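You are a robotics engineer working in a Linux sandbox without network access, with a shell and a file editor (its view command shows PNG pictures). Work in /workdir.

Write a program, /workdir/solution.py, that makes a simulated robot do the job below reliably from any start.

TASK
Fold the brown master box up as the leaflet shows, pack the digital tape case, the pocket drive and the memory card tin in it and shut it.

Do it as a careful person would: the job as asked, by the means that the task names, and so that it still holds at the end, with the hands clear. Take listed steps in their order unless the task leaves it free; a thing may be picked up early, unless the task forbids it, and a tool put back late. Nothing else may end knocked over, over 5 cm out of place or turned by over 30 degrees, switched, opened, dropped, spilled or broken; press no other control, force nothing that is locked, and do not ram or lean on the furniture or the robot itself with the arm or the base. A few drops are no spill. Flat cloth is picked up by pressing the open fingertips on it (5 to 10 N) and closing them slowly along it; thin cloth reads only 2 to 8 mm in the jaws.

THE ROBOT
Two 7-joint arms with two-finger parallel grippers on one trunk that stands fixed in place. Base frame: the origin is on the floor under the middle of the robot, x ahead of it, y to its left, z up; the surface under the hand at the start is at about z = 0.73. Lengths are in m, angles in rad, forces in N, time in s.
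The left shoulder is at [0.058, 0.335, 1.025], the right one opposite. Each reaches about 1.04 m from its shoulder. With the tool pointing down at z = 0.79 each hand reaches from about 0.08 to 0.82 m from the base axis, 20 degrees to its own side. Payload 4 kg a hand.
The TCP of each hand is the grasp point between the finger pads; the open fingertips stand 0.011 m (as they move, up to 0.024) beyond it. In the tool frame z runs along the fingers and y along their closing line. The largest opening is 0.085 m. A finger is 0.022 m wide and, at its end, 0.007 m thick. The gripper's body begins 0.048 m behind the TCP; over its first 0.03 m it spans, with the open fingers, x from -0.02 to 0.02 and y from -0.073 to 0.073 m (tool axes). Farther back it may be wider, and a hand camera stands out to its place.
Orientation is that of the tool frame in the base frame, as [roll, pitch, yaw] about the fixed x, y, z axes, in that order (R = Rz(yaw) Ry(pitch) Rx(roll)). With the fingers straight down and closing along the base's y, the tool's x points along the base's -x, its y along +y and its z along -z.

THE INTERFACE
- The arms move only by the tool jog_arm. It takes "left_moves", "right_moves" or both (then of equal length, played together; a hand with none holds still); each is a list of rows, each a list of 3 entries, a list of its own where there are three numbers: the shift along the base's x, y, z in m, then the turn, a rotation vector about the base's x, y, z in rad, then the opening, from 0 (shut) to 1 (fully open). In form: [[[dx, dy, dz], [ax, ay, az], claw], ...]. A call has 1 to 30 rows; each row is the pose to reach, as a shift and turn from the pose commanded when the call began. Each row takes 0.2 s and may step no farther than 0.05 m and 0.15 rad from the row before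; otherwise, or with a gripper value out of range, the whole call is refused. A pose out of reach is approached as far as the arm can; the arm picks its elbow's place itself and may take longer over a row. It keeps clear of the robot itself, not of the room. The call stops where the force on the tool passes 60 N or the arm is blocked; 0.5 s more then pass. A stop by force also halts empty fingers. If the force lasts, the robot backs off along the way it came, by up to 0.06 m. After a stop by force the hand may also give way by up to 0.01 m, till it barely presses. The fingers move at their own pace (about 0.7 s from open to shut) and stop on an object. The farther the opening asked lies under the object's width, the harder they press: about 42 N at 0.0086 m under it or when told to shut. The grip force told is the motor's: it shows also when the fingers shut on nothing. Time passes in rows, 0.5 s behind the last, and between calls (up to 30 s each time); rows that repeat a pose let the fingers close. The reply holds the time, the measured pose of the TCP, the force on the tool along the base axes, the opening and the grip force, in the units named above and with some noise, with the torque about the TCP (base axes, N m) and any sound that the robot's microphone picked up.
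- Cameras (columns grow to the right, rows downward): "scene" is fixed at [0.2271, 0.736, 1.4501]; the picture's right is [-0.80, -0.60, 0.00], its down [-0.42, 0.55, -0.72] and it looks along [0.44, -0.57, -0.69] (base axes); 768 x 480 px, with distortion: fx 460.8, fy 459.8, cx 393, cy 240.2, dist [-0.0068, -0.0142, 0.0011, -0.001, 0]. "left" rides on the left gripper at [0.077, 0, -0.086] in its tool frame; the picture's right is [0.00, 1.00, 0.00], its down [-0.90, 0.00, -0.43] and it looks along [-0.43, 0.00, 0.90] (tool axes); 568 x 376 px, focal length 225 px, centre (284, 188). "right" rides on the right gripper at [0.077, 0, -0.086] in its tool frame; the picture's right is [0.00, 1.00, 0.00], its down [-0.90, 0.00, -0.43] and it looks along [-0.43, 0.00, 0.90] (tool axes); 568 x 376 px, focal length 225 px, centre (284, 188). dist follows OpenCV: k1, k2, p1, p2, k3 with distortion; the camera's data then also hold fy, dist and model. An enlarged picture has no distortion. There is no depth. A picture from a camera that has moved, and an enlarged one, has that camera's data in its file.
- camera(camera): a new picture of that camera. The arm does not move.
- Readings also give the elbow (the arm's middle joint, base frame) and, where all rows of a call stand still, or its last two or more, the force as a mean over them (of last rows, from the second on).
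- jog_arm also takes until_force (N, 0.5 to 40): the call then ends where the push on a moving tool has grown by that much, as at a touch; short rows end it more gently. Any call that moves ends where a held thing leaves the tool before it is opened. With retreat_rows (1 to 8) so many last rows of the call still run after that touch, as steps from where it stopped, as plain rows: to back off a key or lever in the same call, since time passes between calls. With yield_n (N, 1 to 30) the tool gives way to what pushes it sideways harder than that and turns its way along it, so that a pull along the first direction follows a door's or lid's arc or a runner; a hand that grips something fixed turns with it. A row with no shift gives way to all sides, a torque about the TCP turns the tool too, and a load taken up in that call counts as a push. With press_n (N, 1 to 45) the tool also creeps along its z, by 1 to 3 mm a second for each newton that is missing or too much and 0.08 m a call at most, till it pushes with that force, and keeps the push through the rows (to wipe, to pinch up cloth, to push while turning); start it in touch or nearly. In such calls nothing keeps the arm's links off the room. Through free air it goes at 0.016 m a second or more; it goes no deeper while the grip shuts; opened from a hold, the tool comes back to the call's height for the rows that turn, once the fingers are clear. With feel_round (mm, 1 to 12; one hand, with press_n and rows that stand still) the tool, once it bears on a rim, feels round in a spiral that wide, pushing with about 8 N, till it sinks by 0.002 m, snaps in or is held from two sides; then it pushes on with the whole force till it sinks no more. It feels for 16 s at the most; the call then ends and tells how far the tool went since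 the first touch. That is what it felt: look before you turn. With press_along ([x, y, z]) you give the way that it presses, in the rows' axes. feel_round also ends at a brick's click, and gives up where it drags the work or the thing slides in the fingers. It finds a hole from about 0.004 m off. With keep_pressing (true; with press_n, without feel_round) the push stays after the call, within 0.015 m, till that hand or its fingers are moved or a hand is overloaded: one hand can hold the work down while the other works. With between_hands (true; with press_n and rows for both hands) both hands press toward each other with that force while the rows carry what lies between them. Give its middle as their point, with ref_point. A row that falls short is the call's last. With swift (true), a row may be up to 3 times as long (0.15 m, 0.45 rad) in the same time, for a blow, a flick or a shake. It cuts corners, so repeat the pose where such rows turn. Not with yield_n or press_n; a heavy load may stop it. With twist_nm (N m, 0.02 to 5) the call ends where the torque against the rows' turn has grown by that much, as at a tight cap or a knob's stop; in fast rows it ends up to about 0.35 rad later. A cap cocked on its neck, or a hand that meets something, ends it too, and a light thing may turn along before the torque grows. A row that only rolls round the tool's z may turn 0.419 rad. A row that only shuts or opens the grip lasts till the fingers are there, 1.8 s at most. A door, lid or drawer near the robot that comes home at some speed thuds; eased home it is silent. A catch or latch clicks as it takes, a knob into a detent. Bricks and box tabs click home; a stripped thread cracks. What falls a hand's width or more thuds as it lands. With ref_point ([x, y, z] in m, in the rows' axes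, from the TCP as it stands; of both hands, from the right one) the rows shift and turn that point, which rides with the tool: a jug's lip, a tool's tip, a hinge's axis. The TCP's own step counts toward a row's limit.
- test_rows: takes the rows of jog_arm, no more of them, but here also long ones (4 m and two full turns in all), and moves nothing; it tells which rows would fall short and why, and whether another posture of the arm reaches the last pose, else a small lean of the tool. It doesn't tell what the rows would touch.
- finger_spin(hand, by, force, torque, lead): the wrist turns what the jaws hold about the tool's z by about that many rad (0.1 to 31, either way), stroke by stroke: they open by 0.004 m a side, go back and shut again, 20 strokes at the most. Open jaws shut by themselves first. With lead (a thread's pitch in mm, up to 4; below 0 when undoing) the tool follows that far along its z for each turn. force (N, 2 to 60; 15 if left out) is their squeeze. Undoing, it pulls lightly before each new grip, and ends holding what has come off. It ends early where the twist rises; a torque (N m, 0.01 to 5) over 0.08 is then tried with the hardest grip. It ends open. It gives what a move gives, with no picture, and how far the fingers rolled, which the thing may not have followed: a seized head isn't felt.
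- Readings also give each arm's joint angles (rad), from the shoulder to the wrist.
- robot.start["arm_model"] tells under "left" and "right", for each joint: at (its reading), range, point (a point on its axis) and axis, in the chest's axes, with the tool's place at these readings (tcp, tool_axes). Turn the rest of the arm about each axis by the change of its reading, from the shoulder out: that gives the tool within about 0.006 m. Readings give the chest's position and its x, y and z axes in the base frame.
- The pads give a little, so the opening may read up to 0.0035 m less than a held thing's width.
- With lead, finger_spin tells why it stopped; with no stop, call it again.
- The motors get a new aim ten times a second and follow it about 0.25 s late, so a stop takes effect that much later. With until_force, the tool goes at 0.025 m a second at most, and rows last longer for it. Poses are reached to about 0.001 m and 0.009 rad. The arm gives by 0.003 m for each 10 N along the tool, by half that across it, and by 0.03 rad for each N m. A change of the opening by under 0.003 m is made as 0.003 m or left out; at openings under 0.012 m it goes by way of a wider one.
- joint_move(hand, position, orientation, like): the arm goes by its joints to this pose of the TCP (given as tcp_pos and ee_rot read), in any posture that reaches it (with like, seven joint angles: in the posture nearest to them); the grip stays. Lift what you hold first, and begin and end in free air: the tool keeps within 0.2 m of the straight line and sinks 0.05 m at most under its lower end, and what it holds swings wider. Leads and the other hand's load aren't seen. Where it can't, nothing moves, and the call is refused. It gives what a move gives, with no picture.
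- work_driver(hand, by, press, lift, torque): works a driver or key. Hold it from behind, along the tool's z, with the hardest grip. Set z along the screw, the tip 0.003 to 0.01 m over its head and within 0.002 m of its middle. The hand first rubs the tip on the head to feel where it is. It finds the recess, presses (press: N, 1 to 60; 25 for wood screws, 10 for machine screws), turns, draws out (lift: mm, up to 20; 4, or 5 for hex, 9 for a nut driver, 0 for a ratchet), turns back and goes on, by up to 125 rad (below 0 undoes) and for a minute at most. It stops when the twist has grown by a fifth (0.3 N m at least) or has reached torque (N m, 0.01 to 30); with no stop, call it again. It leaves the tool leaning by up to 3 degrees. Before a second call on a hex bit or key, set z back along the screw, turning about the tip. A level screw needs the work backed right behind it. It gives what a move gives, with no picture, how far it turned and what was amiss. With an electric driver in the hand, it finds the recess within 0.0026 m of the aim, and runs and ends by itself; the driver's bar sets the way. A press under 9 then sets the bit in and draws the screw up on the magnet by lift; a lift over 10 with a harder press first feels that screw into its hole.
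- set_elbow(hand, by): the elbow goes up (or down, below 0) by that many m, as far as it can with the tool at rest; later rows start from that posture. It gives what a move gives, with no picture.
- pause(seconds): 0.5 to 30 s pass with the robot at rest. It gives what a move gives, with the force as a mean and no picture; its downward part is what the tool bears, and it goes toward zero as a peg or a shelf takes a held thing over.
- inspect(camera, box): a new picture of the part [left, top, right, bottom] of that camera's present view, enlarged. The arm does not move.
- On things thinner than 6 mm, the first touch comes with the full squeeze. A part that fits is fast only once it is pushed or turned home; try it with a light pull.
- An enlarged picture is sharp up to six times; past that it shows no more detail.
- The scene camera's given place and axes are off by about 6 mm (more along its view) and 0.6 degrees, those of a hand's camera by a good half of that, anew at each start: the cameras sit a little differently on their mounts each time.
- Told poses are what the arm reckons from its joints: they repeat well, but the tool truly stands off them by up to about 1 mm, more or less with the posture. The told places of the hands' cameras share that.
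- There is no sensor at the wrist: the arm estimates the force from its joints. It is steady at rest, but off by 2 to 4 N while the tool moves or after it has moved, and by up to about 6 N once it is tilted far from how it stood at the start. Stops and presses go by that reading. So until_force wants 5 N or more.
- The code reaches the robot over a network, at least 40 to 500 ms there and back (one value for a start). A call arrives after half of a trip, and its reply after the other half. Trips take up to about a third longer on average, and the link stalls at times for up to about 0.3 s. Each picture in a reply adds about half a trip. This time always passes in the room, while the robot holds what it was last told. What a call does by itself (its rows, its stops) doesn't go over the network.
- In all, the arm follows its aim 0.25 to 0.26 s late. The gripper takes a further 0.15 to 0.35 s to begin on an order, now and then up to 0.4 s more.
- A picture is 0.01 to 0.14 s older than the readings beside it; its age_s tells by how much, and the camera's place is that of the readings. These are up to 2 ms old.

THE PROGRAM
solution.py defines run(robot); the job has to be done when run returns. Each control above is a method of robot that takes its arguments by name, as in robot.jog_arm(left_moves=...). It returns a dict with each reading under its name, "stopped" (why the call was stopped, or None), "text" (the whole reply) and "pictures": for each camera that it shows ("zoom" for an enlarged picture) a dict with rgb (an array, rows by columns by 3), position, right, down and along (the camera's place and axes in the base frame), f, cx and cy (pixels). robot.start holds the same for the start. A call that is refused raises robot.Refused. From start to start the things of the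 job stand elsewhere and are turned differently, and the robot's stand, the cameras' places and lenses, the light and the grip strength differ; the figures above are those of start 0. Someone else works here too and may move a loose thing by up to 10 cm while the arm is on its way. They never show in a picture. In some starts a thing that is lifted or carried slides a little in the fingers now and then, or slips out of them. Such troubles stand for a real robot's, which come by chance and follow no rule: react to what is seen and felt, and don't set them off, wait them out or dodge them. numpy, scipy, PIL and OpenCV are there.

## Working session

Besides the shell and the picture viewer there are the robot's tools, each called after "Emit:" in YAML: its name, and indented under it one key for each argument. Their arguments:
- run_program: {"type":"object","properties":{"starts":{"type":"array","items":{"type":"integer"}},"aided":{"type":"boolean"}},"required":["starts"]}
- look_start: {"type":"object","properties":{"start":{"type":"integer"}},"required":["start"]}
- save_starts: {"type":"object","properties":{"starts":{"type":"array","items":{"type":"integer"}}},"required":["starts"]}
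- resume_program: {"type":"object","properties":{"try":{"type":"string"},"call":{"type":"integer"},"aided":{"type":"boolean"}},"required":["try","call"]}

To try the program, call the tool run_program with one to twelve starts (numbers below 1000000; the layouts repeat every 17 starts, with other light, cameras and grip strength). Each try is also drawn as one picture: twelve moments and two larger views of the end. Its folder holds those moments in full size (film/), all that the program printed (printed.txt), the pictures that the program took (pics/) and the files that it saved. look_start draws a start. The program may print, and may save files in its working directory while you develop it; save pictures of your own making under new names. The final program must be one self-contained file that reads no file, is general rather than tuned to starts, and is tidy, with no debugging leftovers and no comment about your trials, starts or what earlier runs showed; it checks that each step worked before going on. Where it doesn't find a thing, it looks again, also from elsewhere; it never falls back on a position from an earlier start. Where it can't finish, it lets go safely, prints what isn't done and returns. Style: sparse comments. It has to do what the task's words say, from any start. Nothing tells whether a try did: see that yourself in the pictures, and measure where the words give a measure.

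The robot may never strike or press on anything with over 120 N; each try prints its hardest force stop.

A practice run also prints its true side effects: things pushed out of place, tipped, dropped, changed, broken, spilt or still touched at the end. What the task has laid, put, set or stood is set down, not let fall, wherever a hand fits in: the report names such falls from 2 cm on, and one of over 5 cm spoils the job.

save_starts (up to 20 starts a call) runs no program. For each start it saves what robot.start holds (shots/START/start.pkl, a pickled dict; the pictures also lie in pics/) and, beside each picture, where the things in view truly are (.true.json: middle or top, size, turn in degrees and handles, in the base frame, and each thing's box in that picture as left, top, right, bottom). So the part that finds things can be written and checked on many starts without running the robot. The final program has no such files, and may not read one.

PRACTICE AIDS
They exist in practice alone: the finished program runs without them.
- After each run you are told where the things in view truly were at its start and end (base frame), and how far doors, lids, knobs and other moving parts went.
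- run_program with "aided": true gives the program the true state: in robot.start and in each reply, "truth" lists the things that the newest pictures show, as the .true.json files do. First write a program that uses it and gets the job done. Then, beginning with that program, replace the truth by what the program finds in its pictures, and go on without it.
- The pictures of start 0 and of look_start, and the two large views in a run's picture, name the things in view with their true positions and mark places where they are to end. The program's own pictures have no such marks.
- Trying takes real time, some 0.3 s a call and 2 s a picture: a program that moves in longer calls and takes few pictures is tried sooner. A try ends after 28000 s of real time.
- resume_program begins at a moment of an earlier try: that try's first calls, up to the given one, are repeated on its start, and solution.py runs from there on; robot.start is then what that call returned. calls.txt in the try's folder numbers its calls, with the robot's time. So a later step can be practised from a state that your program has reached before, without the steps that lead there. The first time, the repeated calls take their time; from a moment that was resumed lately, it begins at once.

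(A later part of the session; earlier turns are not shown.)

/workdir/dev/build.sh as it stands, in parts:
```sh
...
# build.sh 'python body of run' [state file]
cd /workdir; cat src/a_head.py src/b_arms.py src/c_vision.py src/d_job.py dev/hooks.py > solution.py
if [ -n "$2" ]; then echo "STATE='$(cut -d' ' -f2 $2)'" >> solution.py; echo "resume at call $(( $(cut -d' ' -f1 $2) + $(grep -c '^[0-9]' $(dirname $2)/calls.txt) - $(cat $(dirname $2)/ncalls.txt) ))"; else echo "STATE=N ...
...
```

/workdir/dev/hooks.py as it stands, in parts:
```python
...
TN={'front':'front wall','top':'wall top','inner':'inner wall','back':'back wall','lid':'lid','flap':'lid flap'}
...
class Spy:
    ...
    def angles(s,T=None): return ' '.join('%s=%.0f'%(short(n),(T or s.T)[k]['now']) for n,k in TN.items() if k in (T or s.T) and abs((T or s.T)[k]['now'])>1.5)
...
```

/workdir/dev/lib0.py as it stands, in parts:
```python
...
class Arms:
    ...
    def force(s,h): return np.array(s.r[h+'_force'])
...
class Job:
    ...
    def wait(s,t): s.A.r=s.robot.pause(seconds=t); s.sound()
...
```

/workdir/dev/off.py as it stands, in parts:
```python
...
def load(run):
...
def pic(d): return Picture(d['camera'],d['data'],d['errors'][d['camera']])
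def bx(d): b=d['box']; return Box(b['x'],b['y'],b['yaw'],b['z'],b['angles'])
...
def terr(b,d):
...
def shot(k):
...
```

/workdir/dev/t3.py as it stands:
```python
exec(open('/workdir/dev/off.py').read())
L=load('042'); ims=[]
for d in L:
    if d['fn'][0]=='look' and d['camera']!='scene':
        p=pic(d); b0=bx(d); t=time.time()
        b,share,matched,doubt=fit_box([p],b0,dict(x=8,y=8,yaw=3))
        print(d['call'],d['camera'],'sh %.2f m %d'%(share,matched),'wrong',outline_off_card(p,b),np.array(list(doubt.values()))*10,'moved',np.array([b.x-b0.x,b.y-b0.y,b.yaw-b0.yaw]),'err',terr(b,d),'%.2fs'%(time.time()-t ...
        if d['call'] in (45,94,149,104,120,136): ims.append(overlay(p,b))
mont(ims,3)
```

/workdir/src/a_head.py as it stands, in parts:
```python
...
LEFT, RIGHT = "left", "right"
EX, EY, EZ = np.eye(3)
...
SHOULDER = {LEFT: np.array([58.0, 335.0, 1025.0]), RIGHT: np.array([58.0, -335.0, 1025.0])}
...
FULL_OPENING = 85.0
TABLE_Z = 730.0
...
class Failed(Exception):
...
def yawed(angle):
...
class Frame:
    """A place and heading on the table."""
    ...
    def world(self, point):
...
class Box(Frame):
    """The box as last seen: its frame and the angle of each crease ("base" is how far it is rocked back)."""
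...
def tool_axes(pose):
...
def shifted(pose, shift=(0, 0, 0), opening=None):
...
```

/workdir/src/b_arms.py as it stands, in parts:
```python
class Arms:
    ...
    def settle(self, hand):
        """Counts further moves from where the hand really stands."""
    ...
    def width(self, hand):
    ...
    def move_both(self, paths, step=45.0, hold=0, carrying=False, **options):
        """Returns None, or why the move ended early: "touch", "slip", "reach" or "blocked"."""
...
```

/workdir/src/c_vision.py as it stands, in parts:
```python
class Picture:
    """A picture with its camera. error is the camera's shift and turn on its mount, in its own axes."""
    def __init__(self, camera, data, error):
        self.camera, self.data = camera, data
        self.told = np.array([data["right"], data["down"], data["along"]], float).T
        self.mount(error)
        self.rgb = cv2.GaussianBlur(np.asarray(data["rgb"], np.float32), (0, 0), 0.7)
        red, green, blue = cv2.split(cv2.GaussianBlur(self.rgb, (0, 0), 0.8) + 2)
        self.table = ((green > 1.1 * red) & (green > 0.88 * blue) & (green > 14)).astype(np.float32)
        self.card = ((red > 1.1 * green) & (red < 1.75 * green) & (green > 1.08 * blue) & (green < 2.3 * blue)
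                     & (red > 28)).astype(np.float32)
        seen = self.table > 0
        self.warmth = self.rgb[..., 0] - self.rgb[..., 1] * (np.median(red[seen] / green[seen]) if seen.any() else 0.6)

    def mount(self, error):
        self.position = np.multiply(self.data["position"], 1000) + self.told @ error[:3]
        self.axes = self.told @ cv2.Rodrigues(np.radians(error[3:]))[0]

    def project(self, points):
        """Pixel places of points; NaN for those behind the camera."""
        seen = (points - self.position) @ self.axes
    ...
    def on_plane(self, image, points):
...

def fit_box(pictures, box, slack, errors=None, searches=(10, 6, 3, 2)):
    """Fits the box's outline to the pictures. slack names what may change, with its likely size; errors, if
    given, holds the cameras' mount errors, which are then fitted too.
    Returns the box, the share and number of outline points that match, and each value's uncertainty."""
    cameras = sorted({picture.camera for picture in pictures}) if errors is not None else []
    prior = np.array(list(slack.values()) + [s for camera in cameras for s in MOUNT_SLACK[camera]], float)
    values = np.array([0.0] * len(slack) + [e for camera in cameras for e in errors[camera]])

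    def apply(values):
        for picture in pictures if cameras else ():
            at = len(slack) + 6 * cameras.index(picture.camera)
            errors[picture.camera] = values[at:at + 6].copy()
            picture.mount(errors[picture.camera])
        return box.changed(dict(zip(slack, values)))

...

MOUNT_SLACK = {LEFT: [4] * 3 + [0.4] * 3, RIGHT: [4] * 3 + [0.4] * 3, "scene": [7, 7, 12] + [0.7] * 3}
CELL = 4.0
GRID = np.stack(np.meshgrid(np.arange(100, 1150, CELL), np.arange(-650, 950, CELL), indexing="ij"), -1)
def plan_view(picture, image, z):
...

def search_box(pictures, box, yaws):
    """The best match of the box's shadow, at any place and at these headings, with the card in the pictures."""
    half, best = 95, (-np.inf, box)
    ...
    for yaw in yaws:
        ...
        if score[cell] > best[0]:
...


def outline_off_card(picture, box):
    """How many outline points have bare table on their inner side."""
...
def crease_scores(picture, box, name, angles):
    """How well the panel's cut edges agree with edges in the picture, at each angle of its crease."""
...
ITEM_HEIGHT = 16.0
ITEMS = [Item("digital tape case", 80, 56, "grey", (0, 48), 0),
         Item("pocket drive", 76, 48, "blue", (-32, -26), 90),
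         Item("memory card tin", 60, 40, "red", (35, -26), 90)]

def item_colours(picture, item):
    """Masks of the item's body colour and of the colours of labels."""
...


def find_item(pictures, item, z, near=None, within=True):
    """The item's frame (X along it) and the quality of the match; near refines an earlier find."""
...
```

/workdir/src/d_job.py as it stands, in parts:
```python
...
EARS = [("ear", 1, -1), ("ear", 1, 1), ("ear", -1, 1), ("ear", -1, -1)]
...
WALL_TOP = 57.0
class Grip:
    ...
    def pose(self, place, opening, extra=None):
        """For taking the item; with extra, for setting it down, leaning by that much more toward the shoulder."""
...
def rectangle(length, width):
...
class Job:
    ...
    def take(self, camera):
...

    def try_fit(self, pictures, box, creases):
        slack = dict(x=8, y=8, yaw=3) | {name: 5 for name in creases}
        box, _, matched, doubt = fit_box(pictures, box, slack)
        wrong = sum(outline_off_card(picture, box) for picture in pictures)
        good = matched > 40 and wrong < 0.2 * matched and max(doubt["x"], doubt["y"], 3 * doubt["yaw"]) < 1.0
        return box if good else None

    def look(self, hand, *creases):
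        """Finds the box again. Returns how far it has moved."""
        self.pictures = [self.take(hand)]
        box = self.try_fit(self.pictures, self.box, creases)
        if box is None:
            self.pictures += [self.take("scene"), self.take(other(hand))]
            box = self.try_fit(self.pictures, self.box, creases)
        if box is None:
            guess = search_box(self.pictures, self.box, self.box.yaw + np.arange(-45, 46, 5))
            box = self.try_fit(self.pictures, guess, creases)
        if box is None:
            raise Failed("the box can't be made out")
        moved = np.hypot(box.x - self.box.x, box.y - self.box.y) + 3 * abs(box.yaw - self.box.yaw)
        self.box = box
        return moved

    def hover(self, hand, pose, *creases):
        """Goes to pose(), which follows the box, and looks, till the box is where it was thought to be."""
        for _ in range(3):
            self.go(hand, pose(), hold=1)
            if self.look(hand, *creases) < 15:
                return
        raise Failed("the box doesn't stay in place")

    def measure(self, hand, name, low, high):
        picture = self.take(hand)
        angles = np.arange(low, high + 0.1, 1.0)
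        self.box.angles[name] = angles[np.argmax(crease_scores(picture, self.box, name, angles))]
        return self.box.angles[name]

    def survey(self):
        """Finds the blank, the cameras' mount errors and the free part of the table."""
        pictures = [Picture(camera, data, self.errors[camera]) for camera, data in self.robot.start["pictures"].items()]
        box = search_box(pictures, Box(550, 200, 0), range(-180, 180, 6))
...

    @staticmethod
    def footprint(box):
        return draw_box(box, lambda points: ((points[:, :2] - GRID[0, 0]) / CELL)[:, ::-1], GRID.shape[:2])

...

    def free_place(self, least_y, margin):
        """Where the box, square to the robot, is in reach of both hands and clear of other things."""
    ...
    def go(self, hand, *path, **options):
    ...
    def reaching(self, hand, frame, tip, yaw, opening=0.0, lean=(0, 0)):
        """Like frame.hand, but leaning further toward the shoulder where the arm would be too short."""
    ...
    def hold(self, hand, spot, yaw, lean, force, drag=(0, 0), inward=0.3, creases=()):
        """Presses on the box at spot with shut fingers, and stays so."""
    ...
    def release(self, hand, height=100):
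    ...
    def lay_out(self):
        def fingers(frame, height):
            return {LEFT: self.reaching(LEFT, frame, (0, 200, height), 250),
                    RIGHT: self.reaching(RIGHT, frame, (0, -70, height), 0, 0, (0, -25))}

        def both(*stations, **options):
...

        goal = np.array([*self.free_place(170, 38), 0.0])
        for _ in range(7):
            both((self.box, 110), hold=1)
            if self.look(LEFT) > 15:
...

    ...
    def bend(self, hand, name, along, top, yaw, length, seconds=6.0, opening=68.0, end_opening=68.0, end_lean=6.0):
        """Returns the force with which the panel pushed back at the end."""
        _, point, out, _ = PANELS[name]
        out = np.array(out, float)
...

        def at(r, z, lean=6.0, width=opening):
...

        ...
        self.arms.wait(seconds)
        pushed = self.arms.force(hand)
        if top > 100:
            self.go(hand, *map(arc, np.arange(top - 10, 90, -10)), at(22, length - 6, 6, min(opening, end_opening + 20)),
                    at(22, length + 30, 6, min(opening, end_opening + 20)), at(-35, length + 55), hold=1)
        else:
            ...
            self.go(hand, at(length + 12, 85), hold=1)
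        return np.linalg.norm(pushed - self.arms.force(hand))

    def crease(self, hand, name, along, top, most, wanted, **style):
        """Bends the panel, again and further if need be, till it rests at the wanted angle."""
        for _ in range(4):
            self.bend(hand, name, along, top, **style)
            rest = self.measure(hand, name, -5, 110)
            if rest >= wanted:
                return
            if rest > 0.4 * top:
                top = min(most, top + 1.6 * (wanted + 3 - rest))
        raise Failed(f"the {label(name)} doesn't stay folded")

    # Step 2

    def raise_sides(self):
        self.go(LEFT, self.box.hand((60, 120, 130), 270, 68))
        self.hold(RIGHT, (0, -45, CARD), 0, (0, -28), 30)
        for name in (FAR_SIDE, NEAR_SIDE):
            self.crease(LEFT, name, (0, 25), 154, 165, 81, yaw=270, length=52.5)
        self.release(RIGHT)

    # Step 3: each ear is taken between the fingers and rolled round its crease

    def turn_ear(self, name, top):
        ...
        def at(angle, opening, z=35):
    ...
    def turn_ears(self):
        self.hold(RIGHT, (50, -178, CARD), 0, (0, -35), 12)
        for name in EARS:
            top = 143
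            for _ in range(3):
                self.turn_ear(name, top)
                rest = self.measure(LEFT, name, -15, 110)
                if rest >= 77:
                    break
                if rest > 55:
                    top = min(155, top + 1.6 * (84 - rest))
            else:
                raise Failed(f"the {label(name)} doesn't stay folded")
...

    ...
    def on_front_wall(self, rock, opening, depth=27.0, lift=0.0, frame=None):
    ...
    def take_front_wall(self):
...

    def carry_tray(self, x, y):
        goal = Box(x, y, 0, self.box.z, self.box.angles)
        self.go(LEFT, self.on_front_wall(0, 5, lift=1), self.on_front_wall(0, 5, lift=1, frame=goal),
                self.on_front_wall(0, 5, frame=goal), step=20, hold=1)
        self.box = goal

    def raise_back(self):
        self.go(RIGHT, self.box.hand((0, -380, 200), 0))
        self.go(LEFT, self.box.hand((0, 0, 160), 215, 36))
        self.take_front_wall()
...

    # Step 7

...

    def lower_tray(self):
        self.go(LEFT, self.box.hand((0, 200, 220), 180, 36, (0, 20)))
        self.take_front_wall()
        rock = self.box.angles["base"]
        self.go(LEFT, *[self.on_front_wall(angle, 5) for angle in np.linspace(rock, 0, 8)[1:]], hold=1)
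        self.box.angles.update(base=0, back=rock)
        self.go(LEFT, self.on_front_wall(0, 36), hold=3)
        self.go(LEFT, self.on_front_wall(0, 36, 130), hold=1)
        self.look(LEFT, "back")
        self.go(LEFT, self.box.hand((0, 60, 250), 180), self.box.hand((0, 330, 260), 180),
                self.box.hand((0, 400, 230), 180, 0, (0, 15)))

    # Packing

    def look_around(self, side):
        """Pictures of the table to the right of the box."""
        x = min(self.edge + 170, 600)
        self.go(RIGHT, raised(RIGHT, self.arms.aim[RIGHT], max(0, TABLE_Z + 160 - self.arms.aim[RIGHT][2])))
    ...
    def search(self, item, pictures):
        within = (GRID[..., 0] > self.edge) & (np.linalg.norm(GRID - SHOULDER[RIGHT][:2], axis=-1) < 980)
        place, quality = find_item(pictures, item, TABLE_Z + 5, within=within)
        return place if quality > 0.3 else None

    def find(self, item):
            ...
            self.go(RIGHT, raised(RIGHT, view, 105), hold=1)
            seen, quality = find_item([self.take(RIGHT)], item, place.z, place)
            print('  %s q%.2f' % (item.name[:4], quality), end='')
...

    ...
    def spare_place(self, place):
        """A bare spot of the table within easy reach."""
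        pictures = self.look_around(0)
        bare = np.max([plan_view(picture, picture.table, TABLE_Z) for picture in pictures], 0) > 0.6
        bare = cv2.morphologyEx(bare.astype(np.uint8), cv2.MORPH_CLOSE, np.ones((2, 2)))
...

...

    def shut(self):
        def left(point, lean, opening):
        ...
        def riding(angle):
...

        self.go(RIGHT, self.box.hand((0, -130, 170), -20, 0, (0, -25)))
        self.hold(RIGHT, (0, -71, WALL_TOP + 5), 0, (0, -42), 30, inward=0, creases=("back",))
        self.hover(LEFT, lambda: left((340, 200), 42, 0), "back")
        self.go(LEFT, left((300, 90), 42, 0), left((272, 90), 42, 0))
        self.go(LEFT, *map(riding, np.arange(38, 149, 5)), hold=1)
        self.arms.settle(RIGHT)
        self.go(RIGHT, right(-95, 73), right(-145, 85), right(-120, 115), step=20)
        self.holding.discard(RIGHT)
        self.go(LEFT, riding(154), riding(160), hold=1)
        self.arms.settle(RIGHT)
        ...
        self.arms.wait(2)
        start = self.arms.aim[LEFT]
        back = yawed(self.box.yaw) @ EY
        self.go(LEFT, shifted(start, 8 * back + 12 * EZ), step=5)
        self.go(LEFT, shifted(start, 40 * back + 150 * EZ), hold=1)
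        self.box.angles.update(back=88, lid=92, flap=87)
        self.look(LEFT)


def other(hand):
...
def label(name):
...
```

```bash
cd /workdir; python - <<'E'
p='src/c_vision.py'; s=open(p).read()
a=s.index("        red, green, blue = cv2.split(cv2.GaussianBlur(self.rgb"); b=s.index("    def mount(self")
s=s[:a]+'''        red, green, blue = cv2.split(cv2.GaussianBlur(self.rgb, (0, 0), 0.8) + 2)
        table = (green > 1.1 * red) & (green > 0.98 * blue) & (green > 14)
        cloth = [np.median(channel[table]) for channel in (red, green, blue)] if table.any() else (54, 72, 56)
        # Colours are judged against the green table top, which takes out the camera's colour cast.
        self.redness = np.log(red / green * cloth[1] / cloth[0])
        self.blueness = np.log(blue / green * cloth[1] / cloth[2])
        self.brightness = green / cloth[1]
        self.warmth = self.rgb[..., 0] - self.rgb[..., 1] * cloth[0] / cloth[1]
        card = (np.abs(self.redness - 0.58) < 0.22) & (np.abs(self.blueness + 0.26) < 0.29) & (red > 28)
        self.card = (card | (red > 250) & (green > 200)).astype(np.float32)
        self.table = (table & (self.redness < 0.19) & (self.blueness < 0.25)).astype(np.float32)

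'''+s[b:]
a=s.index("def item_colours")
s=s[:a]+'''def item_masks(picture, item):
    """Masks that may show the item's rim, and one for its middle."""
    redness, blueness = picture.redness, picture.blueness
    red = (redness + blueness > 0.58) & (redness > 0.47) & (picture.brightness > 0.25)
    blue = (blueness - redness > 0.12) & (blueness > 0.28)
    grey = (blueness > 0.02) & (redness > 0.17) & ~red & ~blue
    dark = (picture.brightness < 0.9) & (redness > 0.12) & (blueness > -0.15) & ~blue
    pale = grey & (picture.brightness > 1.1)
    masks = {"red": [red, red | pale], "blue": [blue, blue | pale], "grey": [grey | dark, dark, pale]}[item.colour]
    return [mask.astype(np.float32) for mask in masks]


def item_scores(picture, item, grid, cell, z, yaws):
    """For each heading and place, how clearly all four sides of the item stand out."""
    points = np.dstack([grid, np.full(grid.shape[:2], z + ITEM_HEIGHT / 2)])
    *rims, middle = (picture.on_plane(mask, points) for mask in item_masks(picture, item))
    half = int(62 / cell)
    offsets = np.stack(np.meshgrid(*[np.arange(-half, half + 1) * cell] * 2, indexing="ij"), -1)

    def mean(image, zone):
        return cv2.filter2D(image, -1, zone.astype(np.float32), borderType=cv2.BORDER_CONSTANT)

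    def band(depth, low, high, span):
        zone = np.clip(np.minimum(depth - low, high - depth) / cell + 0.5, 0, 1) * span
        return zone / zone.sum()

    scores = []
    for yaw in yaws:
        local = offsets @ yawed(yaw)[:2, :2]
        depths = [size / 2 - sign * local[..., k] for k, size in enumerate((item.length, item.width)) for sign in (-1, 1)]
        spans = [np.minimum(*depths[2:]) > 4] * 2 + [np.minimum(*depths[:2]) > 4] * 2
        steps = [band(depth, 0, 5, span) - band(depth, -9, 0, span) for depth, span in zip(depths, spans)]
        sides = np.array([[mean(rim, step) for step in steps] for rim in rims])
        contrast = (0.6 * sides.mean(1) + 0.4 * sides.min(1)).max(0)
        scores.append(contrast * np.minimum(1.6 * mean(middle, band(np.min(depths, 0), 6, 99, 1)), 1))
    return np.array(scores)


def search_item(pictures, item, within):
    """The place where the pictures agree best on the item (X along it), and how well."""
    yaws = np.arange(-90, 90, 10)
    views = np.array([item_scores(picture, item, GRID, CELL, TABLE_Z + 5, yaws) for picture in pictures])
    views = np.sort(np.array([[cv2.dilate(score, np.ones((5, 5))) + score / 4 for score in view] for view in views]), 0)
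    score = (views[-1] + views[-2]) / 2.5 * within
    k, *cell = np.unravel_index(np.argmax(score), score.shape)
    return Frame(*GRID[tuple(cell)], yaws[k], TABLE_Z + 5), score.max()


def refine_item(picture, item, near):
    """The item's place from a close picture, and how well it matches."""
    for cell, extent, turns in ((3.0, 40, np.arange(-40, 41, 8)), (1.0, 72, np.arange(-6, 7, 1.5))):
        grid = np.stack(np.meshgrid(*[np.arange(-extent, extent + 1) * cell] * 2, indexing="ij"), -1) + (near.x, near.y)
        score = item_scores(picture, item, grid, cell, near.z, near.yaw + turns)
        smooth = np.array([cv2.GaussianBlur(one, (0, 0), 1.5 / cell) for one in score])
        k, *at = np.unravel_index(np.argmax(smooth), smooth.shape)
        near = Frame(*grid[tuple(at)], near.yaw + turns[k], near.z)
    return near, score.max()
'''
open(p,'w').write(s)
E
cat > dev/t6.py <<'E'
exec(open('/workdir/dev/off.py').read())
for k in range(34):
    ps,T=shot(k); s=f'{k:2d}'; t0=time.time(); within=(GRID[...,0]>300)&(np.linalg.norm(GRID-SHOULDER[RIGHT][:2],axis=-1)<980)
    for it in ITEMS:
        t=T.get(it.name); f,q=search_item(list(ps.values()),it,within); c=np.array(t['centre'])*1e3
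        f2,q2=refine_item(ps['right'],it,Frame(c[0]+10,c[1]-10,t['yaw']+10,739))
        s+=' |%3.0f %.2f r%3.0f %2.0f %.2f'%(np.hypot(f.x-c[0],f.y-c[1]),q,np.hypot(f2.x-c[0],f2.y-c[1]),f2.yaw-t['yaw'],q2)
    t=T['brown master box']; b=search_box(list(ps.values()),Box(550,200,0),range(-180,180,6)); b,sh,_,_=fit_box(list(ps.values()),b,dict(x=30,y=30,yaw=8),{c:np.zeros(6) for c in ps},(14,10,6,3))
    print(s,'box %.0f %.0f %.2f'%(np.hypot(b.x-t['centre'][0]*1e3,b.y-t['centre'][1]*1e3),b.yaw-t['yaw'],sh))
print(time.time()-t0)
E
python dev/t6.py
```

```text
 0 |  8 0.54 r 11  0 0.83 | 12 0.45 r 14 -1 0.61 |  8 0.32 r 17 21 0.40 box 4 -0 0.90
 1 |  2 0.64 r  5 -3 0.79 |  6 0.68 r  5 -1 0.87 |  6 0.68 r  5 -2 0.81 box 4 -0 0.90
 2 |  9 0.52 r  2  0 0.66 |  3 0.64 r  3  0 0.84 |  4 0.58 r  1 -1 0.69 box 2 1 0.93
 3 |  6 0.57 r  4  0 0.66 |  4 0.65 r  2  0 0.88 |  4 0.60 r  2 -2 0.75 box 1 -0 0.96
 4 |  6 0.65 r  4 -1 0.84 |  6 0.63 r  5 -1 0.67 |  8 0.50 r  5 -3 0.63 box 1 0 0.87
 5 |  4 0.40 r  2 -1 0.75 |  3 0.44 r  1  0 0.85 |  2 0.52 r  1  0 0.79 box 0 0 0.91
 6 |  5 0.65 r  3  0 0.77 |  4 0.70 r  3  2 0.88 |  8 0.63 r  5  0 0.67 box 3 -0 0.87
 7 |  3 0.62 r  1 -1 0.80 |  2 0.64 r  2 -1 0.78 |  2 0.63 r  5 -1 0.78 box 3 -0 0.91
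 8 |  1 0.40 r  6  4 0.52 |  6 0.46 r  6  0 0.71 |  4 0.59 r  5  2 0.81 box 4 -0 0.97
 9 | 12 0.38 r  3 -4 0.54 | 13 0.46 r  1  0 0.73 |  4 0.53 r  1 -1 0.74 box 2 -0 0.93
10 | 11 0.40 r  1 -1 0.85 |  0 0.60 r  1  0 0.88 |  2 0.55 r  3 -1 0.73 box 0 -0 0.93
11 | 10 0.25 r  8 -4 0.51 |  2 0.60 r  7  0 0.78 |  5 0.62 r  8  0 0.73 box 4 -0 0.93
12 |  3 0.62 r  4 -2 0.56 |  2 0.59 r  2  0 0.78 |  4 0.58 r  0 -1 0.84 box 2 -0 0.88
13 |  4 0.42 r  5 -8 0.40 |  4 0.39 r  4  4 0.30 |  2 0.58 r  3 -1 0.72 box 2 -0 0.84
14 |  4 0.65 r  3 -1 0.85 |  5 0.67 r  3 -1 0.84 |  5 0.57 r  4 -1 0.65 box 6 -0 0.90
15 |  7 0.56 r 10 -1 0.71 |  8 0.54 r  8  0 0.82 |  5 0.56 r  6  0 0.80 box 1 -0 0.94
16 |  7 0.61 r  7  0 0.87 |  8 0.59 r  9  0 0.85 |  9 0.50 r 10  0 0.64 box 2 -0 0.97
17 |  2 0.50 r  4 -1 0.30 |  8 0.53 r  3 -2 0.68 |  9 0.40 r  1 22 0.43 box 2 -0 0.90
18 |  8 0.59 r  4 -1 0.72 |  2 0.51 r  2 -1 0.81 |  2 0.61 r  1 -2 0.83 box 3 0 0.92
19 |  3 0.65 r  4 -1 0.78 |  3 0.66 r  1 -1 0.64 |  2 0.72 r  2 -1 0.82 box 5 0 0.96
20 |  3 0.56 r  6  0 0.61 |  7 0.65 r  4 -1 0.86 |  4 0.62 r  4  2 0.78 box 4 -0 0.96
21 |  6 0.72 r  4 -1 0.88 |  6 0.53 r  4 -1 0.26 |  3 0.51 r  4 -3 0.63 box 1 0 0.91
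22 |  6 0.34 r  4 -1 0.67 |  6 0.48 r  4  0 0.79 |  5 0.54 r  4  0 0.84 box 2 0 0.92
23 |  5 0.38 r  3  0 0.84 |  4 0.56 r  1 -1 0.88 |  4 0.45 r  2 -3 0.67 box 3 -0 0.88
24 | 10 0.66 r  4 -1 0.86 | 10 0.62 r  5 -1 0.86 | 11 0.44 r  6  0 0.63 box 3 -0 0.92
25 |  3 0.53 r  7  0 0.81 |  4 0.62 r  5  0 0.86 |  6 0.58 r  4  0 0.78 box 1 -0 0.96
26 | 12 0.43 r  9 -9 0.48 |  7 0.52 r  7 -1 0.71 |  8 0.55 r  7 -1 0.77 box 2 -1 0.85
27 |  1 0.45 r  2 -1 0.83 |  0 0.51 r  2  0 0.81 |  4 0.61 r  2  0 0.84 box 2 -1 0.95
28 |  4 0.55 r  4 -1 0.71 |  7 0.57 r  4 -1 0.84 |  5 0.62 r  4  0 0.81 box 2 0 0.98
29 |  3 0.39 r 18 -1 0.26 |  7 0.58 r  2 -1 0.79 |  3 0.54 r  1  0 0.67 box 1 0 0.85
30 |  4 0.48 r  7  0 0.71 |  7 0.55 r  4 -1 0.81 |  4 0.53 r  3 -1 0.71 box 2 0 0.93
31 | 10 0.66 r  7 -1 0.85 |  9 0.58 r  9  0 0.68 |  9 0.49 r 11 -1 0.76 box 3 -0 0.92
32 | 13 0.51 r  5 -1 0.64 |  7 0.55 r  5  0 0.76 |  7 0.61 r  6  0 0.89 box 3 -0 0.95
33 |  6 0.55 r  6 -1 0.77 |  7 0.60 r  7 -1 0.81 |  9 0.51 r  7  0 0.68 box 2 -0 0.98
4.942866325378418
```

```bash
cd /workdir; python - <<'E'
p='src/d_job.py'; s=open(p).read()
def rep(a,b,n=1):
    global s
    assert s.count(a)>=1,a
    s=s.replace(a,b)
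def between(a,b,new):
    global s
    i=s.index(a); j=s.index(b,i); s=s[:i]+new+s[j:]
between("    def try_fit(","    @staticmethod\n    def footprint",'''    def try_fit(self, pictures, box, creases):
        """The fitted box and its merit, or None and 0."""
        slack = dict(x=8, y=8, yaw=3) | {name: 5 for name in creases}
        box, _, matched, doubt = fit_box(pictures, box, slack)
        wrong = sum(outline_off_card(picture, box) for picture in pictures)
        good = matched > 40 and wrong < 0.2 * matched and max(doubt["x"], doubt["y"], 3 * doubt["yaw"]) < 1.0
        return (box, matched - wrong) if good else (None, 0)

    def look(self, hand, *creases, shapes=({},)):
        """Finds the box again, in the best fitting of these shapes. Returns how far it has moved."""
        def best(guesses, creases):
            return max((self.try_fit(pictures, guess, creases) for guess in guesses), key=lambda fit: fit[1])[0]

        guesses = [Box(self.box.x, self.box.y, self.box.yaw, TABLE_Z, self.box.angles | shape) for shape in shapes]
        pictures = [self.take(hand)]
        box = best(guesses, creases) if len(shapes) == 1 else None
        if box is None:
            pictures += [self.take("scene"), self.take(other(hand))]
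            box = best(guesses, creases)
        if box is None:
            yaws = self.box.yaw + np.arange(-45, 46, 5)
            guesses += [search_box(pictures, guess, yaws) for guess in guesses]
            box = best(guesses, {*creases, *(name for name, angle in self.box.angles.items() if angle)})
        if box is None:
            raise Failed("the box can't be made out")
        moved = np.hypot(box.x - self.box.x, box.y - self.box.y) + 3 * abs(box.yaw - self.box.yaw)
        self.box = box
        return moved

    def hover(self, hand, pose, *creases):
        """Goes to pose(), which follows the box, and looks, till the box is where it was thought to be."""
        for _ in range(3):
            self.go(hand, pose(), hold=1)
            moved = self.look(hand, *creases)
            if moved < 15:
                return
            if moved > 30 and self.holding:
                break
        raise Failed("the box doesn't stay in place")

    def measure(self, hand, name, low, high):
        def scan(angles):
            self.box.angles[name] = angles[np.argmax(crease_scores(picture, self.box, name, angles))]

        picture = self.take(hand)
        scan(np.arange(low, high + 0.1))
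        self.box = self.try_fit([picture], self.box, [name])[0] or self.box
        scan(np.round(self.box.angles[name]) + np.arange(-7.0, 8))
        return self.box.angles[name]

    def survey(self):
        """Finds the blank, the cameras' mount errors, the free part of the table and the items."""
        loose = dict(x=30, y=30, yaw=8)
        self.errors = {camera: np.zeros(6) for camera in MOUNT_SLACK}
        pictures = [self.take(camera) for camera in self.errors]
        box = search_box(pictures, Box(550, 200, 0), range(-180, 180, 6))
        box = fit_box(pictures, box, loose, dict(self.errors), (14, 10, 6, 3))[0]
        view = Frame(np.clip(box.x, 450, 600), np.clip(box.y, 100, 260), 0)
        for left, right in (((0, 190, 210, 90, 0, 0), (0, -230, 190, 35, 0, -15)),
                            ((0, 200, 150, 180, 0, 22), (0, -110, 150, 0, 0, -28)),
                            ((0, 190, 190, 270, 0, 0), (0, -190, 230, -80, -10, -15))):
            self.arms.move_both({hand: [view.hand(p[:3], p[3], FULL_OPENING, p[4:])]
                                 for hand, p in ((LEFT, left), (RIGHT, right))}, hold=1)
            pictures += [self.take(LEFT), self.take(RIGHT)]
        box, share, matched, _ = fit_box(pictures, box, loose, self.errors, (10, 6, 3, 2, 2))
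        wrong = max(outline_off_card(picture, box) for picture in pictures)
        print('  share %.2f n %d wrong %d' % (share, matched, wrong), end='')
        if share < 0.7 or matched < 400 or wrong > 20:
            raise Failed("the blank can't be made out")
        self.box = box
        bare = bare_table(pictures)
        columns = np.abs(GRID[0, :, 1] - box.y) < 450
        nearest = GRID[np.argmax(cv2.erode(bare, np.ones((3, 3)))[:, columns], 0), 0, 0] - CELL
        self.edge = np.percentile(nearest[nearest > GRID[0, 0, 0]], 30)
        free = bare | cv2.dilate(self.footprint(box), np.ones((3, 3))) | (GRID[..., 0] < self.edge + 12)
        self.room = room_in(cv2.morphologyEx(free, cv2.MORPH_CLOSE, np.ones((3, 3))))
        self.places = {item: self.search(item, [p for p in pictures if p.camera != LEFT]) for item in ITEMS}

''')
rep("RIGHT: self.reaching(RIGHT, frame, (0, -70, height), 0, 0, (0, -25))}","RIGHT: self.reaching(RIGHT, frame, (0, -60, height), -125 - frame.yaw)}")
rep("        for _ in range(7):\n            both(","        for _ in range(10):\n            both(")
rep("at(-35, length + 55), hold=1)","at(-130, length + 55), hold=1)")
between("    def crease(self","    # Step 2",'''    def crease(self, hand, name, along, top, most, wanted, **style):
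        """Bends the panel, again and further if need be, till it rests at the wanted angle."""
        for _ in range(4):
            if self.box.angles[name] >= wanted:
                return
            self.bend(hand, name, along, top, **style)
            rest = self.measure(hand, name, -5, 108)
            if rest > 0.4 * top:
                top = min(most, top + 1.6 * (wanted + 3 - rest))
        if rest < wanted:
            raise Failed(f"the {label(name)} doesn't stay folded")

''')
rep('''        """Returns the force with which the panel pushed back at the end."""\n''','')
rep("        pushed = self.arms.force(hand)\n","")
rep("        return np.linalg.norm(pushed - self.arms.force(hand))\n","")
rep('''        self.go(LEFT, self.box.hand((60, 120, 130), 270, 68))
''','''        self.go(LEFT, self.box.hand((60, 200, 130), 270, 68))
''')
between("        for name in EARS:\n            top = 143","        self.release(RIGHT)\n\n    # Steps 4",'''        for name in EARS:
            top = 143
            for _ in range(3):
                if self.box.angles[name] < 77:
                    self.turn_ear(name, top)
                    rest = self.measure(LEFT, name, -15, 110)
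                    top = min(155, top + 1.6 * (84 - rest)) if rest > 55 else top
            if self.box.angles[name] < 77:
                raise Failed(f"the {label(name)} doesn't stay folded")
''')
between("    def raise_back(self):","    # Step 7",'''    def rock(self, *angles, lift=0.0):
        path = [self.on_front_wall(angle, 5, lift=lift) for angle in np.linspace(*angles)[1:]]
        return self.go(LEFT, *path, hold=1, carrying=True) is None and self.arms.width(LEFT) > 6

    def leave_front_wall(self):
        """Lets go, and sees whether the tray or the lid lies on the table."""
        self.go(LEFT, shifted(self.arms.aim[LEFT], opening=36), hold=3)
        self.go(LEFT, shifted(self.arms.aim[LEFT], -90 * tool_axes(self.arms.aim[LEFT])[:, 2]), hold=1)
        self.go(LEFT, self.box.hand((0, 20, 190), 180, 36, (0, 20)), hold=1)
        self.look(LEFT, "base", "back", shapes=[dict(base=base, back=back) for angle in (3, 18, 33, 45)
                                                for base, back in ((angle, 0), (0, angle))])
        down = min("base", "back", key=self.box.angles.get)
        self.box.angles[down] = 0.0

    def raise_back(self):
        self.go(RIGHT, self.box.hand((0, -330, 200), 0, 0, (0, -15)))
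        self.go(LEFT, self.box.hand((0, 0, 190), 215, 36))
        for _ in range(4):
            self.take_front_wall()
            start = self.box.angles["base"]
            if (self.rock(start, 0, 8) and self.carry_tray(*self.free_place(90, 45)) and self.rock(0, 87, 21, lift=-1.5)):
                self.arms.wait(6)
                self.rock(87, 37, 12)
            self.leave_front_wall()
            if self.box.angles["base"] > 27:
                return
        raise Failed("the back wall doesn't stay folded")

''')
between("    def carry_tray(self","    def rock(self",'''    def carry_tray(self, x, y):
        goal = Box(x, y, 0, self.box.z, self.box.angles)
        ended = self.go(LEFT, self.on_front_wall(0, 5, lift=1), self.on_front_wall(0, 5, lift=1, frame=goal),
                        self.on_front_wall(0, 5, frame=goal), step=20, hold=1, carrying=True)
        if ended is None:
            self.box = goal
        return ended is None

''')
between("    def lower_tray(self):","    # Packing",'''    def lower_tray(self):
        self.go(LEFT, self.box.hand((0, 200, 220), 180, 36, (0, 20)))
        for _ in range(4):
            place = self.free_place(90, 45)
            astray = np.hypot(self.box.x - place[0], self.box.y - place[1]) > 35 or abs(self.box.yaw) > 10
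            if self.box.angles["base"] == 0 and not astray:
                break
            self.take_front_wall()
            if self.rock(self.box.angles["base"], 0, 8) and astray:
                self.carry_tray(*place)
            self.leave_front_wall()
        else:
            raise Failed("the tray can't be set down")
        self.go(LEFT, self.box.hand((0, 60, 250), 180), self.box.hand((0, 330, 260), 180),
                self.box.hand((0, 400, 230), 180, 0, (0, 15)))

''')
rep('''        place, quality = find_item(pictures, item, TABLE_Z + 5, within=within)
        return place if quality > 0.3 else None''','''        place, quality = search_item(pictures, item, within)
        print(' s%.2f' % quality, end='')
        return place if quality > 0.28 else None''')
rep("find_item([self.take(RIGHT)], item, place.z, place)","refine_item(self.take(RIGHT), item, place)")
between("        pictures = self.look_around(0)\n","        easy =","        room = room_in(bare_table(self.look_around(0)))\n")
rep('''        self.go(RIGHT, self.box.hand((0, -130, 170), -20, 0, (0, -25)))
        self.hold(RIGHT, (0, -71, WALL_TOP + 5), 0, (0, -42), 30, inward=0, creases=("back",))
        self.hover(LEFT, lambda: left((340, 200), 42, 0), "back")
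        self.go(LEFT, left((300, 90), 42, 0), left((272, 90), 42, 0))
        self.go(LEFT, *map(riding, np.arange(38, 149, 5)), hold=1)
        self.arms.settle(RIGHT)
        self.go(RIGHT, right(-95, 73), right(-145, 85), right(-120, 115), step=20)
        self.holding.discard(RIGHT)
''','''        start = self.box.angles["back"] + self.box.angles["lid"]
        self.go(RIGHT, self.box.hand((0, -190, 170), -20, 0, (0, -25)))
        if start < 125:
            self.hold(RIGHT, (0, -71, WALL_TOP + 5), 0, (0, -42), 30, inward=0, creases=("back",))
        if start < 48:
            self.hover(LEFT, lambda: left((340, 200), 42, 0), "back")
            self.go(LEFT, left((300, 90), 42, 0), left((272, 90), 42, 0))
        else:
            behind = riding(min(start, 160) - 12)
            self.go(LEFT, shifted(behind, -90 * tool_axes(behind)[:, 2]), behind)
        self.go(LEFT, *map(riding, [*np.arange(max(start - 7, 38), 148, 5), 148]), hold=1)
        if self.holding:
            self.arms.settle(RIGHT)
            self.go(RIGHT, right(-95, 73), step=20)
            self.holding.clear()
        self.go(RIGHT, right(-145, 85), right(-120, 115), step=20)
''')
rep("    def shut(self):","    def close_lid(self):")
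rep('''        start = self.arms.aim[LEFT]
        back = yawed(self.box.yaw) @ EY
        self.go(LEFT, shifted(start, 8 * back + 12 * EZ), step=5)
        self.go(LEFT, shifted(start, 40 * back + 150 * EZ), hold=1)
        self.box.angles.update(back=88, lid=92, flap=87)
        self.look(LEFT)
''','''        self.go(LEFT, shifted(riding(182), yawed(self.box.yaw) @ (0, 8, 12)), step=5)
        self.go(LEFT, shifted(riding(182), yawed(self.box.yaw) @ (0, 130, 150)))

    def see_lid(self):
        """How far the lid has come over, from 0 (flat on the table) to 180 (shut)."""
        self.go(RIGHT, self.box.hand((0, -190, 130), 0, 0, (0, -35)), hold=1)
        self.arms.wait(5)
        shapes = [dict(back=back, lid=lid, flap=flap) for back, lid, flap in (
            (88, 92, 87), (88, 76, 95), (88, 76, 60), (88, 60, 55), (86, 45, 55), (78, 35, 55), (60, 25, 55), (33, 0, 52))]
        self.look(RIGHT, "back", "lid", shapes=shapes)
        print('  lid %.0f+%.0f' % (self.box.angles["back"], self.box.angles["lid"]), end='')
        return self.box.angles["back"] + self.box.angles["lid"]

    def shut(self):
        for _ in range(3):
            self.close_lid()
            if self.see_lid() > 175:
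                return
        raise Failed("the lid doesn't stay shut")
''')
open(p,'w').write(s)
p='src/c_vision.py'; s=open(p).read()
rep('''def search_box(''','''def bare_table(pictures):
    return (np.max([plan_view(picture, picture.table, TABLE_Z) for picture in pictures], 0) > 0.6).astype(np.uint8)


def room_in(free):
    return cv2.distanceTransform(free, cv2.DIST_L2, 5) * CELL


def search_box(''')
open(p,'w').write(s)
E
cat > dev/t10.py <<'E'
exec(open('/workdir/dev/off.py').read())
for run in sys.argv[1:]:
    L=load(run); T={}
    for d in L[:6]: T.update(d['truth'])
    if L[0]['tag']=='survey':
        sv=[d for d in L if d['tag']=='survey']; nxt=L[len(sv)]
        ps=[Picture(d['camera'],d['data'],nxt['errors'][d['camera']]) for d in sv]
        b=bx(nxt); b,sh,m,_=fit_box(ps,b,dict(x=1),None,(2,)); print(run,'share %.2f'%sh,m,[outline_off_card(p,b) for p in ps],end=' ')
        within=(GRID[...,0]>300)&(np.linalg.norm(GRID-SHOULDER[RIGHT][:2],axis=-1)<980)
        for it in ITEMS:
            f,q=search_item([p for p in ps if p.camera!='left'],it,within); c=np.array(T[it.name]['centre'])*1e3; print('| %.0f q%.2f'%(np.hypot(f.x-c[0],f.y-c[1]),q),end='')
        print()
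    for d in L:
        if d['fn'][0] in('find','pack') and d['tag'][:4]=='pack':
            it=ITEMS[int(d['tag'][-1])]; t=d['truth'].get(it.name); p=pic(d)
            if t: c=np.array(t['centre'])*1e3; near=Frame(c[0]+8,c[1]-8,t['yaw']+7,735)
            else: a=p.position+p.axes[:,2]*(745-p.position[2])/p.axes[2,2]; c=a; near=Frame(a[0],a[1],0,735)
            f,q=refine_item(p,it,near); print('   ',d['call'],it.colour,'z%.0f'%c[2],np.array([f.x-c[0],f.y-c[1],f.yaw-t['yaw']]) if t else 'absent','q%.2f'%q)
E
python dev/t10.py 043 045_start0 045_start2 045_start9; python dev/t3.py | awk '{print $1,$2,$4,$6,$8}' | tr '\n' ';'
```

```text
    132 grey z747 [-1.  0. -1.] q0.74
    148 blue z747 [-1.  -1.   0.5] q0.82
    166 red z747 [-1. -1. -1.] q0.80
    170 red z747 [-1. -1. -1.] q0.80
    174 red z747 [-1. -1. -1.] q0.79
045_start0 share 0.75 1192 [0, 0, 0, 0, 0, 0] | 4 q0.67| 4 q0.62| 8 q0.34
    220 grey z747 [-1.   0.   0.5] q0.74
    233 grey z741 [-1.   3.   0.5] q0.91
    236 blue z747 [ 1.  3. -1.] q0.91
    246 blue z747 [2.  3.  0.5] q0.91
    261 blue z738 [ 0.  5. -1.] q0.88
    276 blue z741 [-2.  0. -1.] q0.82
    280 red z747 [1.  4.  0.5] q0.87
    290 red z747 [1.  4.  0.5] q0.86
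    300 red z747 [1.  5.  0.5] q0.85
    310 red z747 [2.  4.  0.5] q0.82
    320 red z747 [2.  4.  0.5] q0.87
    330 red z747 [1. 4. 2.] q0.85
045_start2 share 0.84 1305 [0, 0, 0, 0, 0, 0] | 603 q0.22| 4 q0.76| 4 q0.66
    236 grey z747 [-184. -200.  -39.] q0.00
    238 grey z747 [-184. -200.  -39.] q0.00
    240 grey z747 [-184. -200.  -39.] q0.00
    242 grey z747 [-184. -200.  -39.] q0.00
    244 grey z747 [-184. -200.  -39.] q0.00
    246 grey z747 [-184. -200.  -39.] q0.00
045_start9 share 0.76 1180 [0, 0, 0, 0, 0, 0] | 10 q0.25| 7 q0.60| 4 q0.66
13 left 0.57 161 0;19 left 0.55 156 0;25 left 0.53 154 0;29 right 0.63 153 0;33 left 0.61 122 0;45 left 0.65 117 0;47 right 0.72 87 13;59 left 0.61 108 0;61 right 0.72 90 11;73 left 0.60 106 0;75 right 0.72 91 14;90 right 0.84 156 0;94 left 0.55 58 0;96 right 0.66 119 0;104 left 0.59 96 0;112 left 0.31 92 0;120 left 0.50 113 0;132 left 0.72 78 2;136 right 0.77 83 0;149 right 0.42 45 0;151 left 0.03 2 21;
```

```bash
cd /workdir; cat > dev/t11.py <<'E'
exec(open('/workdir/dev/off.py').read())
rows=[]
def crop(p,it,t,z=747):
    f=Frame(t['centre'][0]*1e3,t['centre'][1]*1e3,t['yaw'],z)
    g=np.stack(np.meshgrid(np.arange(-60,60,.8),np.arange(-60,60,.8),indexing='ij'),-1); P=f.world(np.dstack([g,0*g[...,0]]))
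    im=p.on_plane(np.asarray(p.data['rgb']),P).copy(); m=p.on_plane(np.dstack((item_masks(p,it)*2)[:3]),P); m=(m*255).astype(np.uint8)
    for q in (im,m): cv2.rectangle(q,(int(75-it.width/1.6),int(75-it.length/1.6)),(int(75+it.width/1.6),int(75+it.length/1.6)),(255,0,255),1)
    return np.vstack([im,m])
for run in ('045_start2','045_start9'):
    L=load(run); T={}
    for d in L[:6]: T.update(d['truth'])
    for d in L[:6]:
        if d['camera']=='right': rows.append(crop(Picture('right',d['data'],L[6]['errors']['right']),ITEMS[0],T[ITEMS[0].name]))
L=load('045_start0'); print(L[7]['errors'])
for d in L:
    if d['call'] in (233,236,261,280): it=ITEMS[int(d['tag'][-1])]; t=d['truth'][it.name]; rows.append(crop(pic(d),it,t,t['centre'][2]*1e3)); print(d['call'],np.array(d['data']['position'])*1e3,np.array(t['centre'])*1e3,t['yaw'])
Image.fromarray(np.hstack(rows)).save('/workdir/v/r.png')
E
python dev/t11.py
```

```text
{'left': array([ 0.1,  1.3,  5.2,  0.4, -0.2,  0.1]), 'right': array([-3. , -0.4,  3.9,  0.5, -0.2, -0.3]), 'scene': array([-1.8, -4.3,  1.3,  0. , -0.2,  0.7])}
233 [553.  252.  934.2] [556. 178. 741.] 180.0
236 [839.7 -71.  950.1] [784. -70. 747.] 86.0
261 [ 678.3 -120.8  931.3] [ 670. -199.  738.] 86.0
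280 [897.6 -73.2 962. ] [872. -77. 747.] 86.0
```

View /workdir/v/r.png

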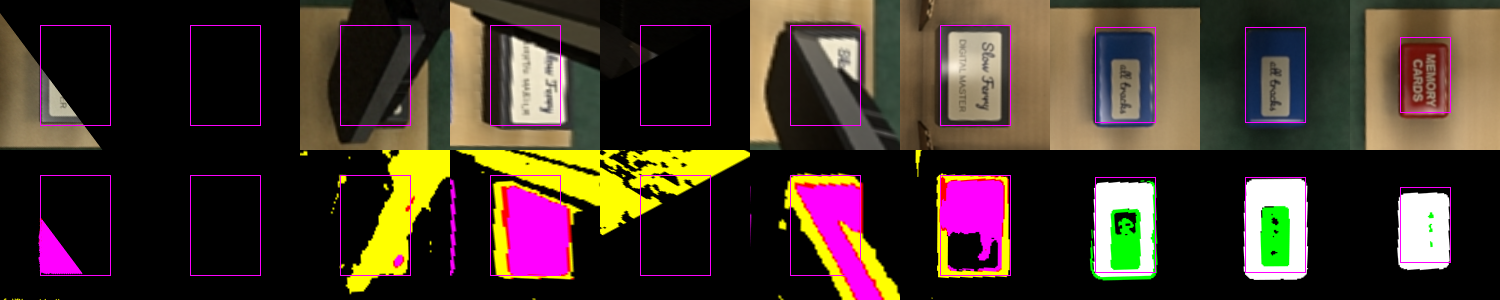

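```bash
cd /workdir; cat > dev/t12.py <<'E'
exec(open('/workdir/dev/off.py').read())
np.set_printoptions(precision=2)
for run in sys.argv[1:]:
    L=load(run); E=L[-1]['errors']; print(run,'survey right',E['right'],'left',E['left'])
    for d in L:
        t=d['truth'].get('brown master box')
        if d['camera']=='right' and d['fn'][0] in('look','survey') and t and not t.get('tilt'):
            b=bx(d) if d['box'] else Box(t['centre'][0]*1e3,t['centre'][1]*1e3,t['yaw'])
            for n,k in TN.items():
                if k in d['truth'] and not b.angles['base']: b.angles[n]=d['truth'][k]['now']
            p=Picture('right',d['data'],E['right']); f,sh,m,_=fit_box([p],b,dict(x=8,y=8,yaw=3))
            ax=p.told; print('  ',d['call'],d['tag'][:9],'head %4.0f'%(np.degrees(np.arctan2(ax[1,0],ax[0,0]))-90),'n',m,terr(f,d))
E
python dev/t12.py 045_start0
```

```text
045_start0 survey right [-2.96 -0.38  3.92  0.48 -0.19 -0.26] left [ 0.14  1.26  5.22  0.41 -0.22  0.13]
   3 survey head   36 n 256 [ 0.91  0.83 -0.14]
   6 survey head    0 n 268 [-0.41  1.8  -0.14]
   9 survey head  -81 n 125 [ 0.02  4.16 -0.28]
   29 raise_sid head    0 n 145 [-0.97  2.25  0.03]
   58 turn_ears head    1 n 173 [-0.81  2.03  0.47]
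   102 lift_fron head   -1 n 87 [-1.47  1.44 -0.22]
   123 roll_fron head   -1 n 136 [-0.26  3.05 -0.03]
   227 pack0 head   -1 n 76 [-1.08  2.07  0.36]
   253 pack1 head -184 n 0 [-1.    1.66  0.39]
   268 pack1 head  -90 n 33 [-1.71  2.64 -0.21]
```

```bash
cd /workdir; cat > dev/t13.py <<'E'
exec(open('/workdir/dev/off.py').read())
np.set_printoptions(precision=2)
def mount(self,error):
    self.position=np.multiply(self.data["position"],1000)+self.told@error[:3]+(error[6:9] if len(error)>6 else 0)
    self.axes=self.told@cv2.Rodrigues(np.radians(error[3:6]))[0]
Picture.mount=mount
src=open('/workdir/src/c_vision.py').read(); f=src[src.index('def fit_box'):src.index('MOUNT_SLACK = ')].replace('6 * cameras','9 * cameras').replace('at + 6','at + 9'); exec(f)
base={k:list(v) for k,v in MOUNT_SLACK.items()}
for run in sys.argv[1:]:
    L=load(run); sv=[d for d in L if d['tag']=='survey']; t=sv[0]['truth']['brown master box']
    for off in (0.01,3):
        for k in base: MOUNT_SLACK[k]=base[k]+[off]*3
        E={c:np.zeros(9) for c in base}; ps=[Picture(d['camera'],d['data'],E[d['camera']]) for d in sv]
        b,sh,m,_=fit_box(ps,bx(L[len(sv)]),dict(x=30,y=30,yaw=8),E,(10,6,3,2,2,2))
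        print(run,off,'share %.2f'%sh,m,terr(b,sv[0]),'\n  R',E['right'],'\n  L',E['left'])
        s=''
        for d in L:
            if d['fn'][0]=='find' and d['call']<285:
                it=ITEMS[int(d['tag'][-1])]; t=d['truth'].get(it.name)
                if t: c=np.array(t['centre'])*1e3; e=E['right'].copy(); f,q=refine_item(Picture('right',d['data'],e),it,Frame(c[0],c[1],t['yaw'],c[2]-8)); s+=' %d:%.0f,%.0f'%(d['call'],f.x-c[0],f.y-c[1])
        print('  ',s)
E
python dev/t13.py 045_start0 045_start9 045_start2 042; python - <<'E'
import pickle,glob
L=pickle.load(open('/workdir/runs/045_start0/log.pkl','rb')); d=L[1]['data']; print({k:v for k,v in d.items() if k!='rgb'})
E
```

```text
045_start0 0.01 share 0.77 1226 [ 0.46  0.35 -0.12] 
  R [-3.51  1.07  2.91  0.64 -0.2  -0.31  0.   -0.   -0.  ] 
  L [-0.65  0.93  5.28  0.36 -0.08  0.13 -0.    0.   -0.  ]
    220:-1,1 233:-2,1 236:1,4 246:2,4 261:-1,2 276:0,0 280:1,5
045_start0 3 share 0.85 1342 [ 0.93  1.39 -0.11] 
  R [-1.94  1.81  3.63  0.51 -0.09 -0.24 -0.3  -1.31 -2.01] 
  L [-0.68  0.54  5.39  0.33 -0.06  0.13  0.29  1.3   0.07]
    220:1,-1 233:0,-1 236:0,0 246:1,1 261:1,0 276:0,0 280:0,2
045_start9 0.01 share 0.80 1242 [ 1.13  0.54 -0.68] 
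  R [ 1.17  0.85  2.26 -0.17 -0.09  0.08  0.   -0.   -0.  ] 
  L [ 3.54 -0.65  4.44  0.2  -0.29  0.22 -0.    0.   -0.  ]
   
045_start9 3 share 0.82 1276 [ 1.14  0.85 -0.45] 
  R [ 0.82  0.11  2.3  -0.23  0.08 -0.08  0.9  -0.4  -0.44] 
  L [ 2.71 -0.32  3.87  0.2  -0.08  0.04 -0.9   0.4  -0.88]
   
045_start2 0.01 share 0.85 1318 [1.3  0.65 0.5 ] 
  R [ 1.41  1.91  3.88  0.25 -0.1   0.57 -0.    0.    0.  ] 
  L [-0.83 -2.63  1.8  -0.5  -0.35 -0.37  0.   -0.   -0.  ]
    236:-192,-192 238:-192,-192 240:-192,-192 242:-192,-192 244:-192,-192 246:-192,-192
045_start2 3 share 0.90 1394 [ 1.1  -0.15  0.41] 
  R [ 0.68  2.99 -0.91  0.01  0.05  0.57 -0.09  1.2  -5.2 ] 
  L [-0.83 -2.29  1.09 -0.51 -0.38 -0.32  0.09 -1.19 -0.82]
    236:-192,-192 238:-192,-192 240:-192,-192 242:-192,-192 244:-192,-192 246:-192,-192
042 0.01 share 0.85 1329 [-0.47  0.41  0.11] 
  R [-0.58  4.89  0.22 -0.12  0.17 -0.44  0.   -0.   -0.  ] 
  L [-6.11  0.59  2.38 -0.09  0.07 -0.28 -0.    0.   -0.  ]
   
042 3 share 0.89 1375 [-0.17  1.07  0.05] 
  R [ 0.12  4.02  2.91 -0.17  0.12 -0.39 -0.42 -1.03  2.24] 
  L [-6.1  -0.02  2.8  -0.13  0.06 -0.23  0.42  1.03  0.46]
   
{'position': array([ 0.5379, -0.0935,  1.0012]), 'right': array([-0.5748,  0.7906,  0.2111]), 'down': array([0.7372, 0.3882, 0.5531]), 'along': array([ 0.3553,  0.4736, -0.8059]), 'f': 225.2, 'cx': 284.0, 'cy': 188.0, 'age_s': 0.03}
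```

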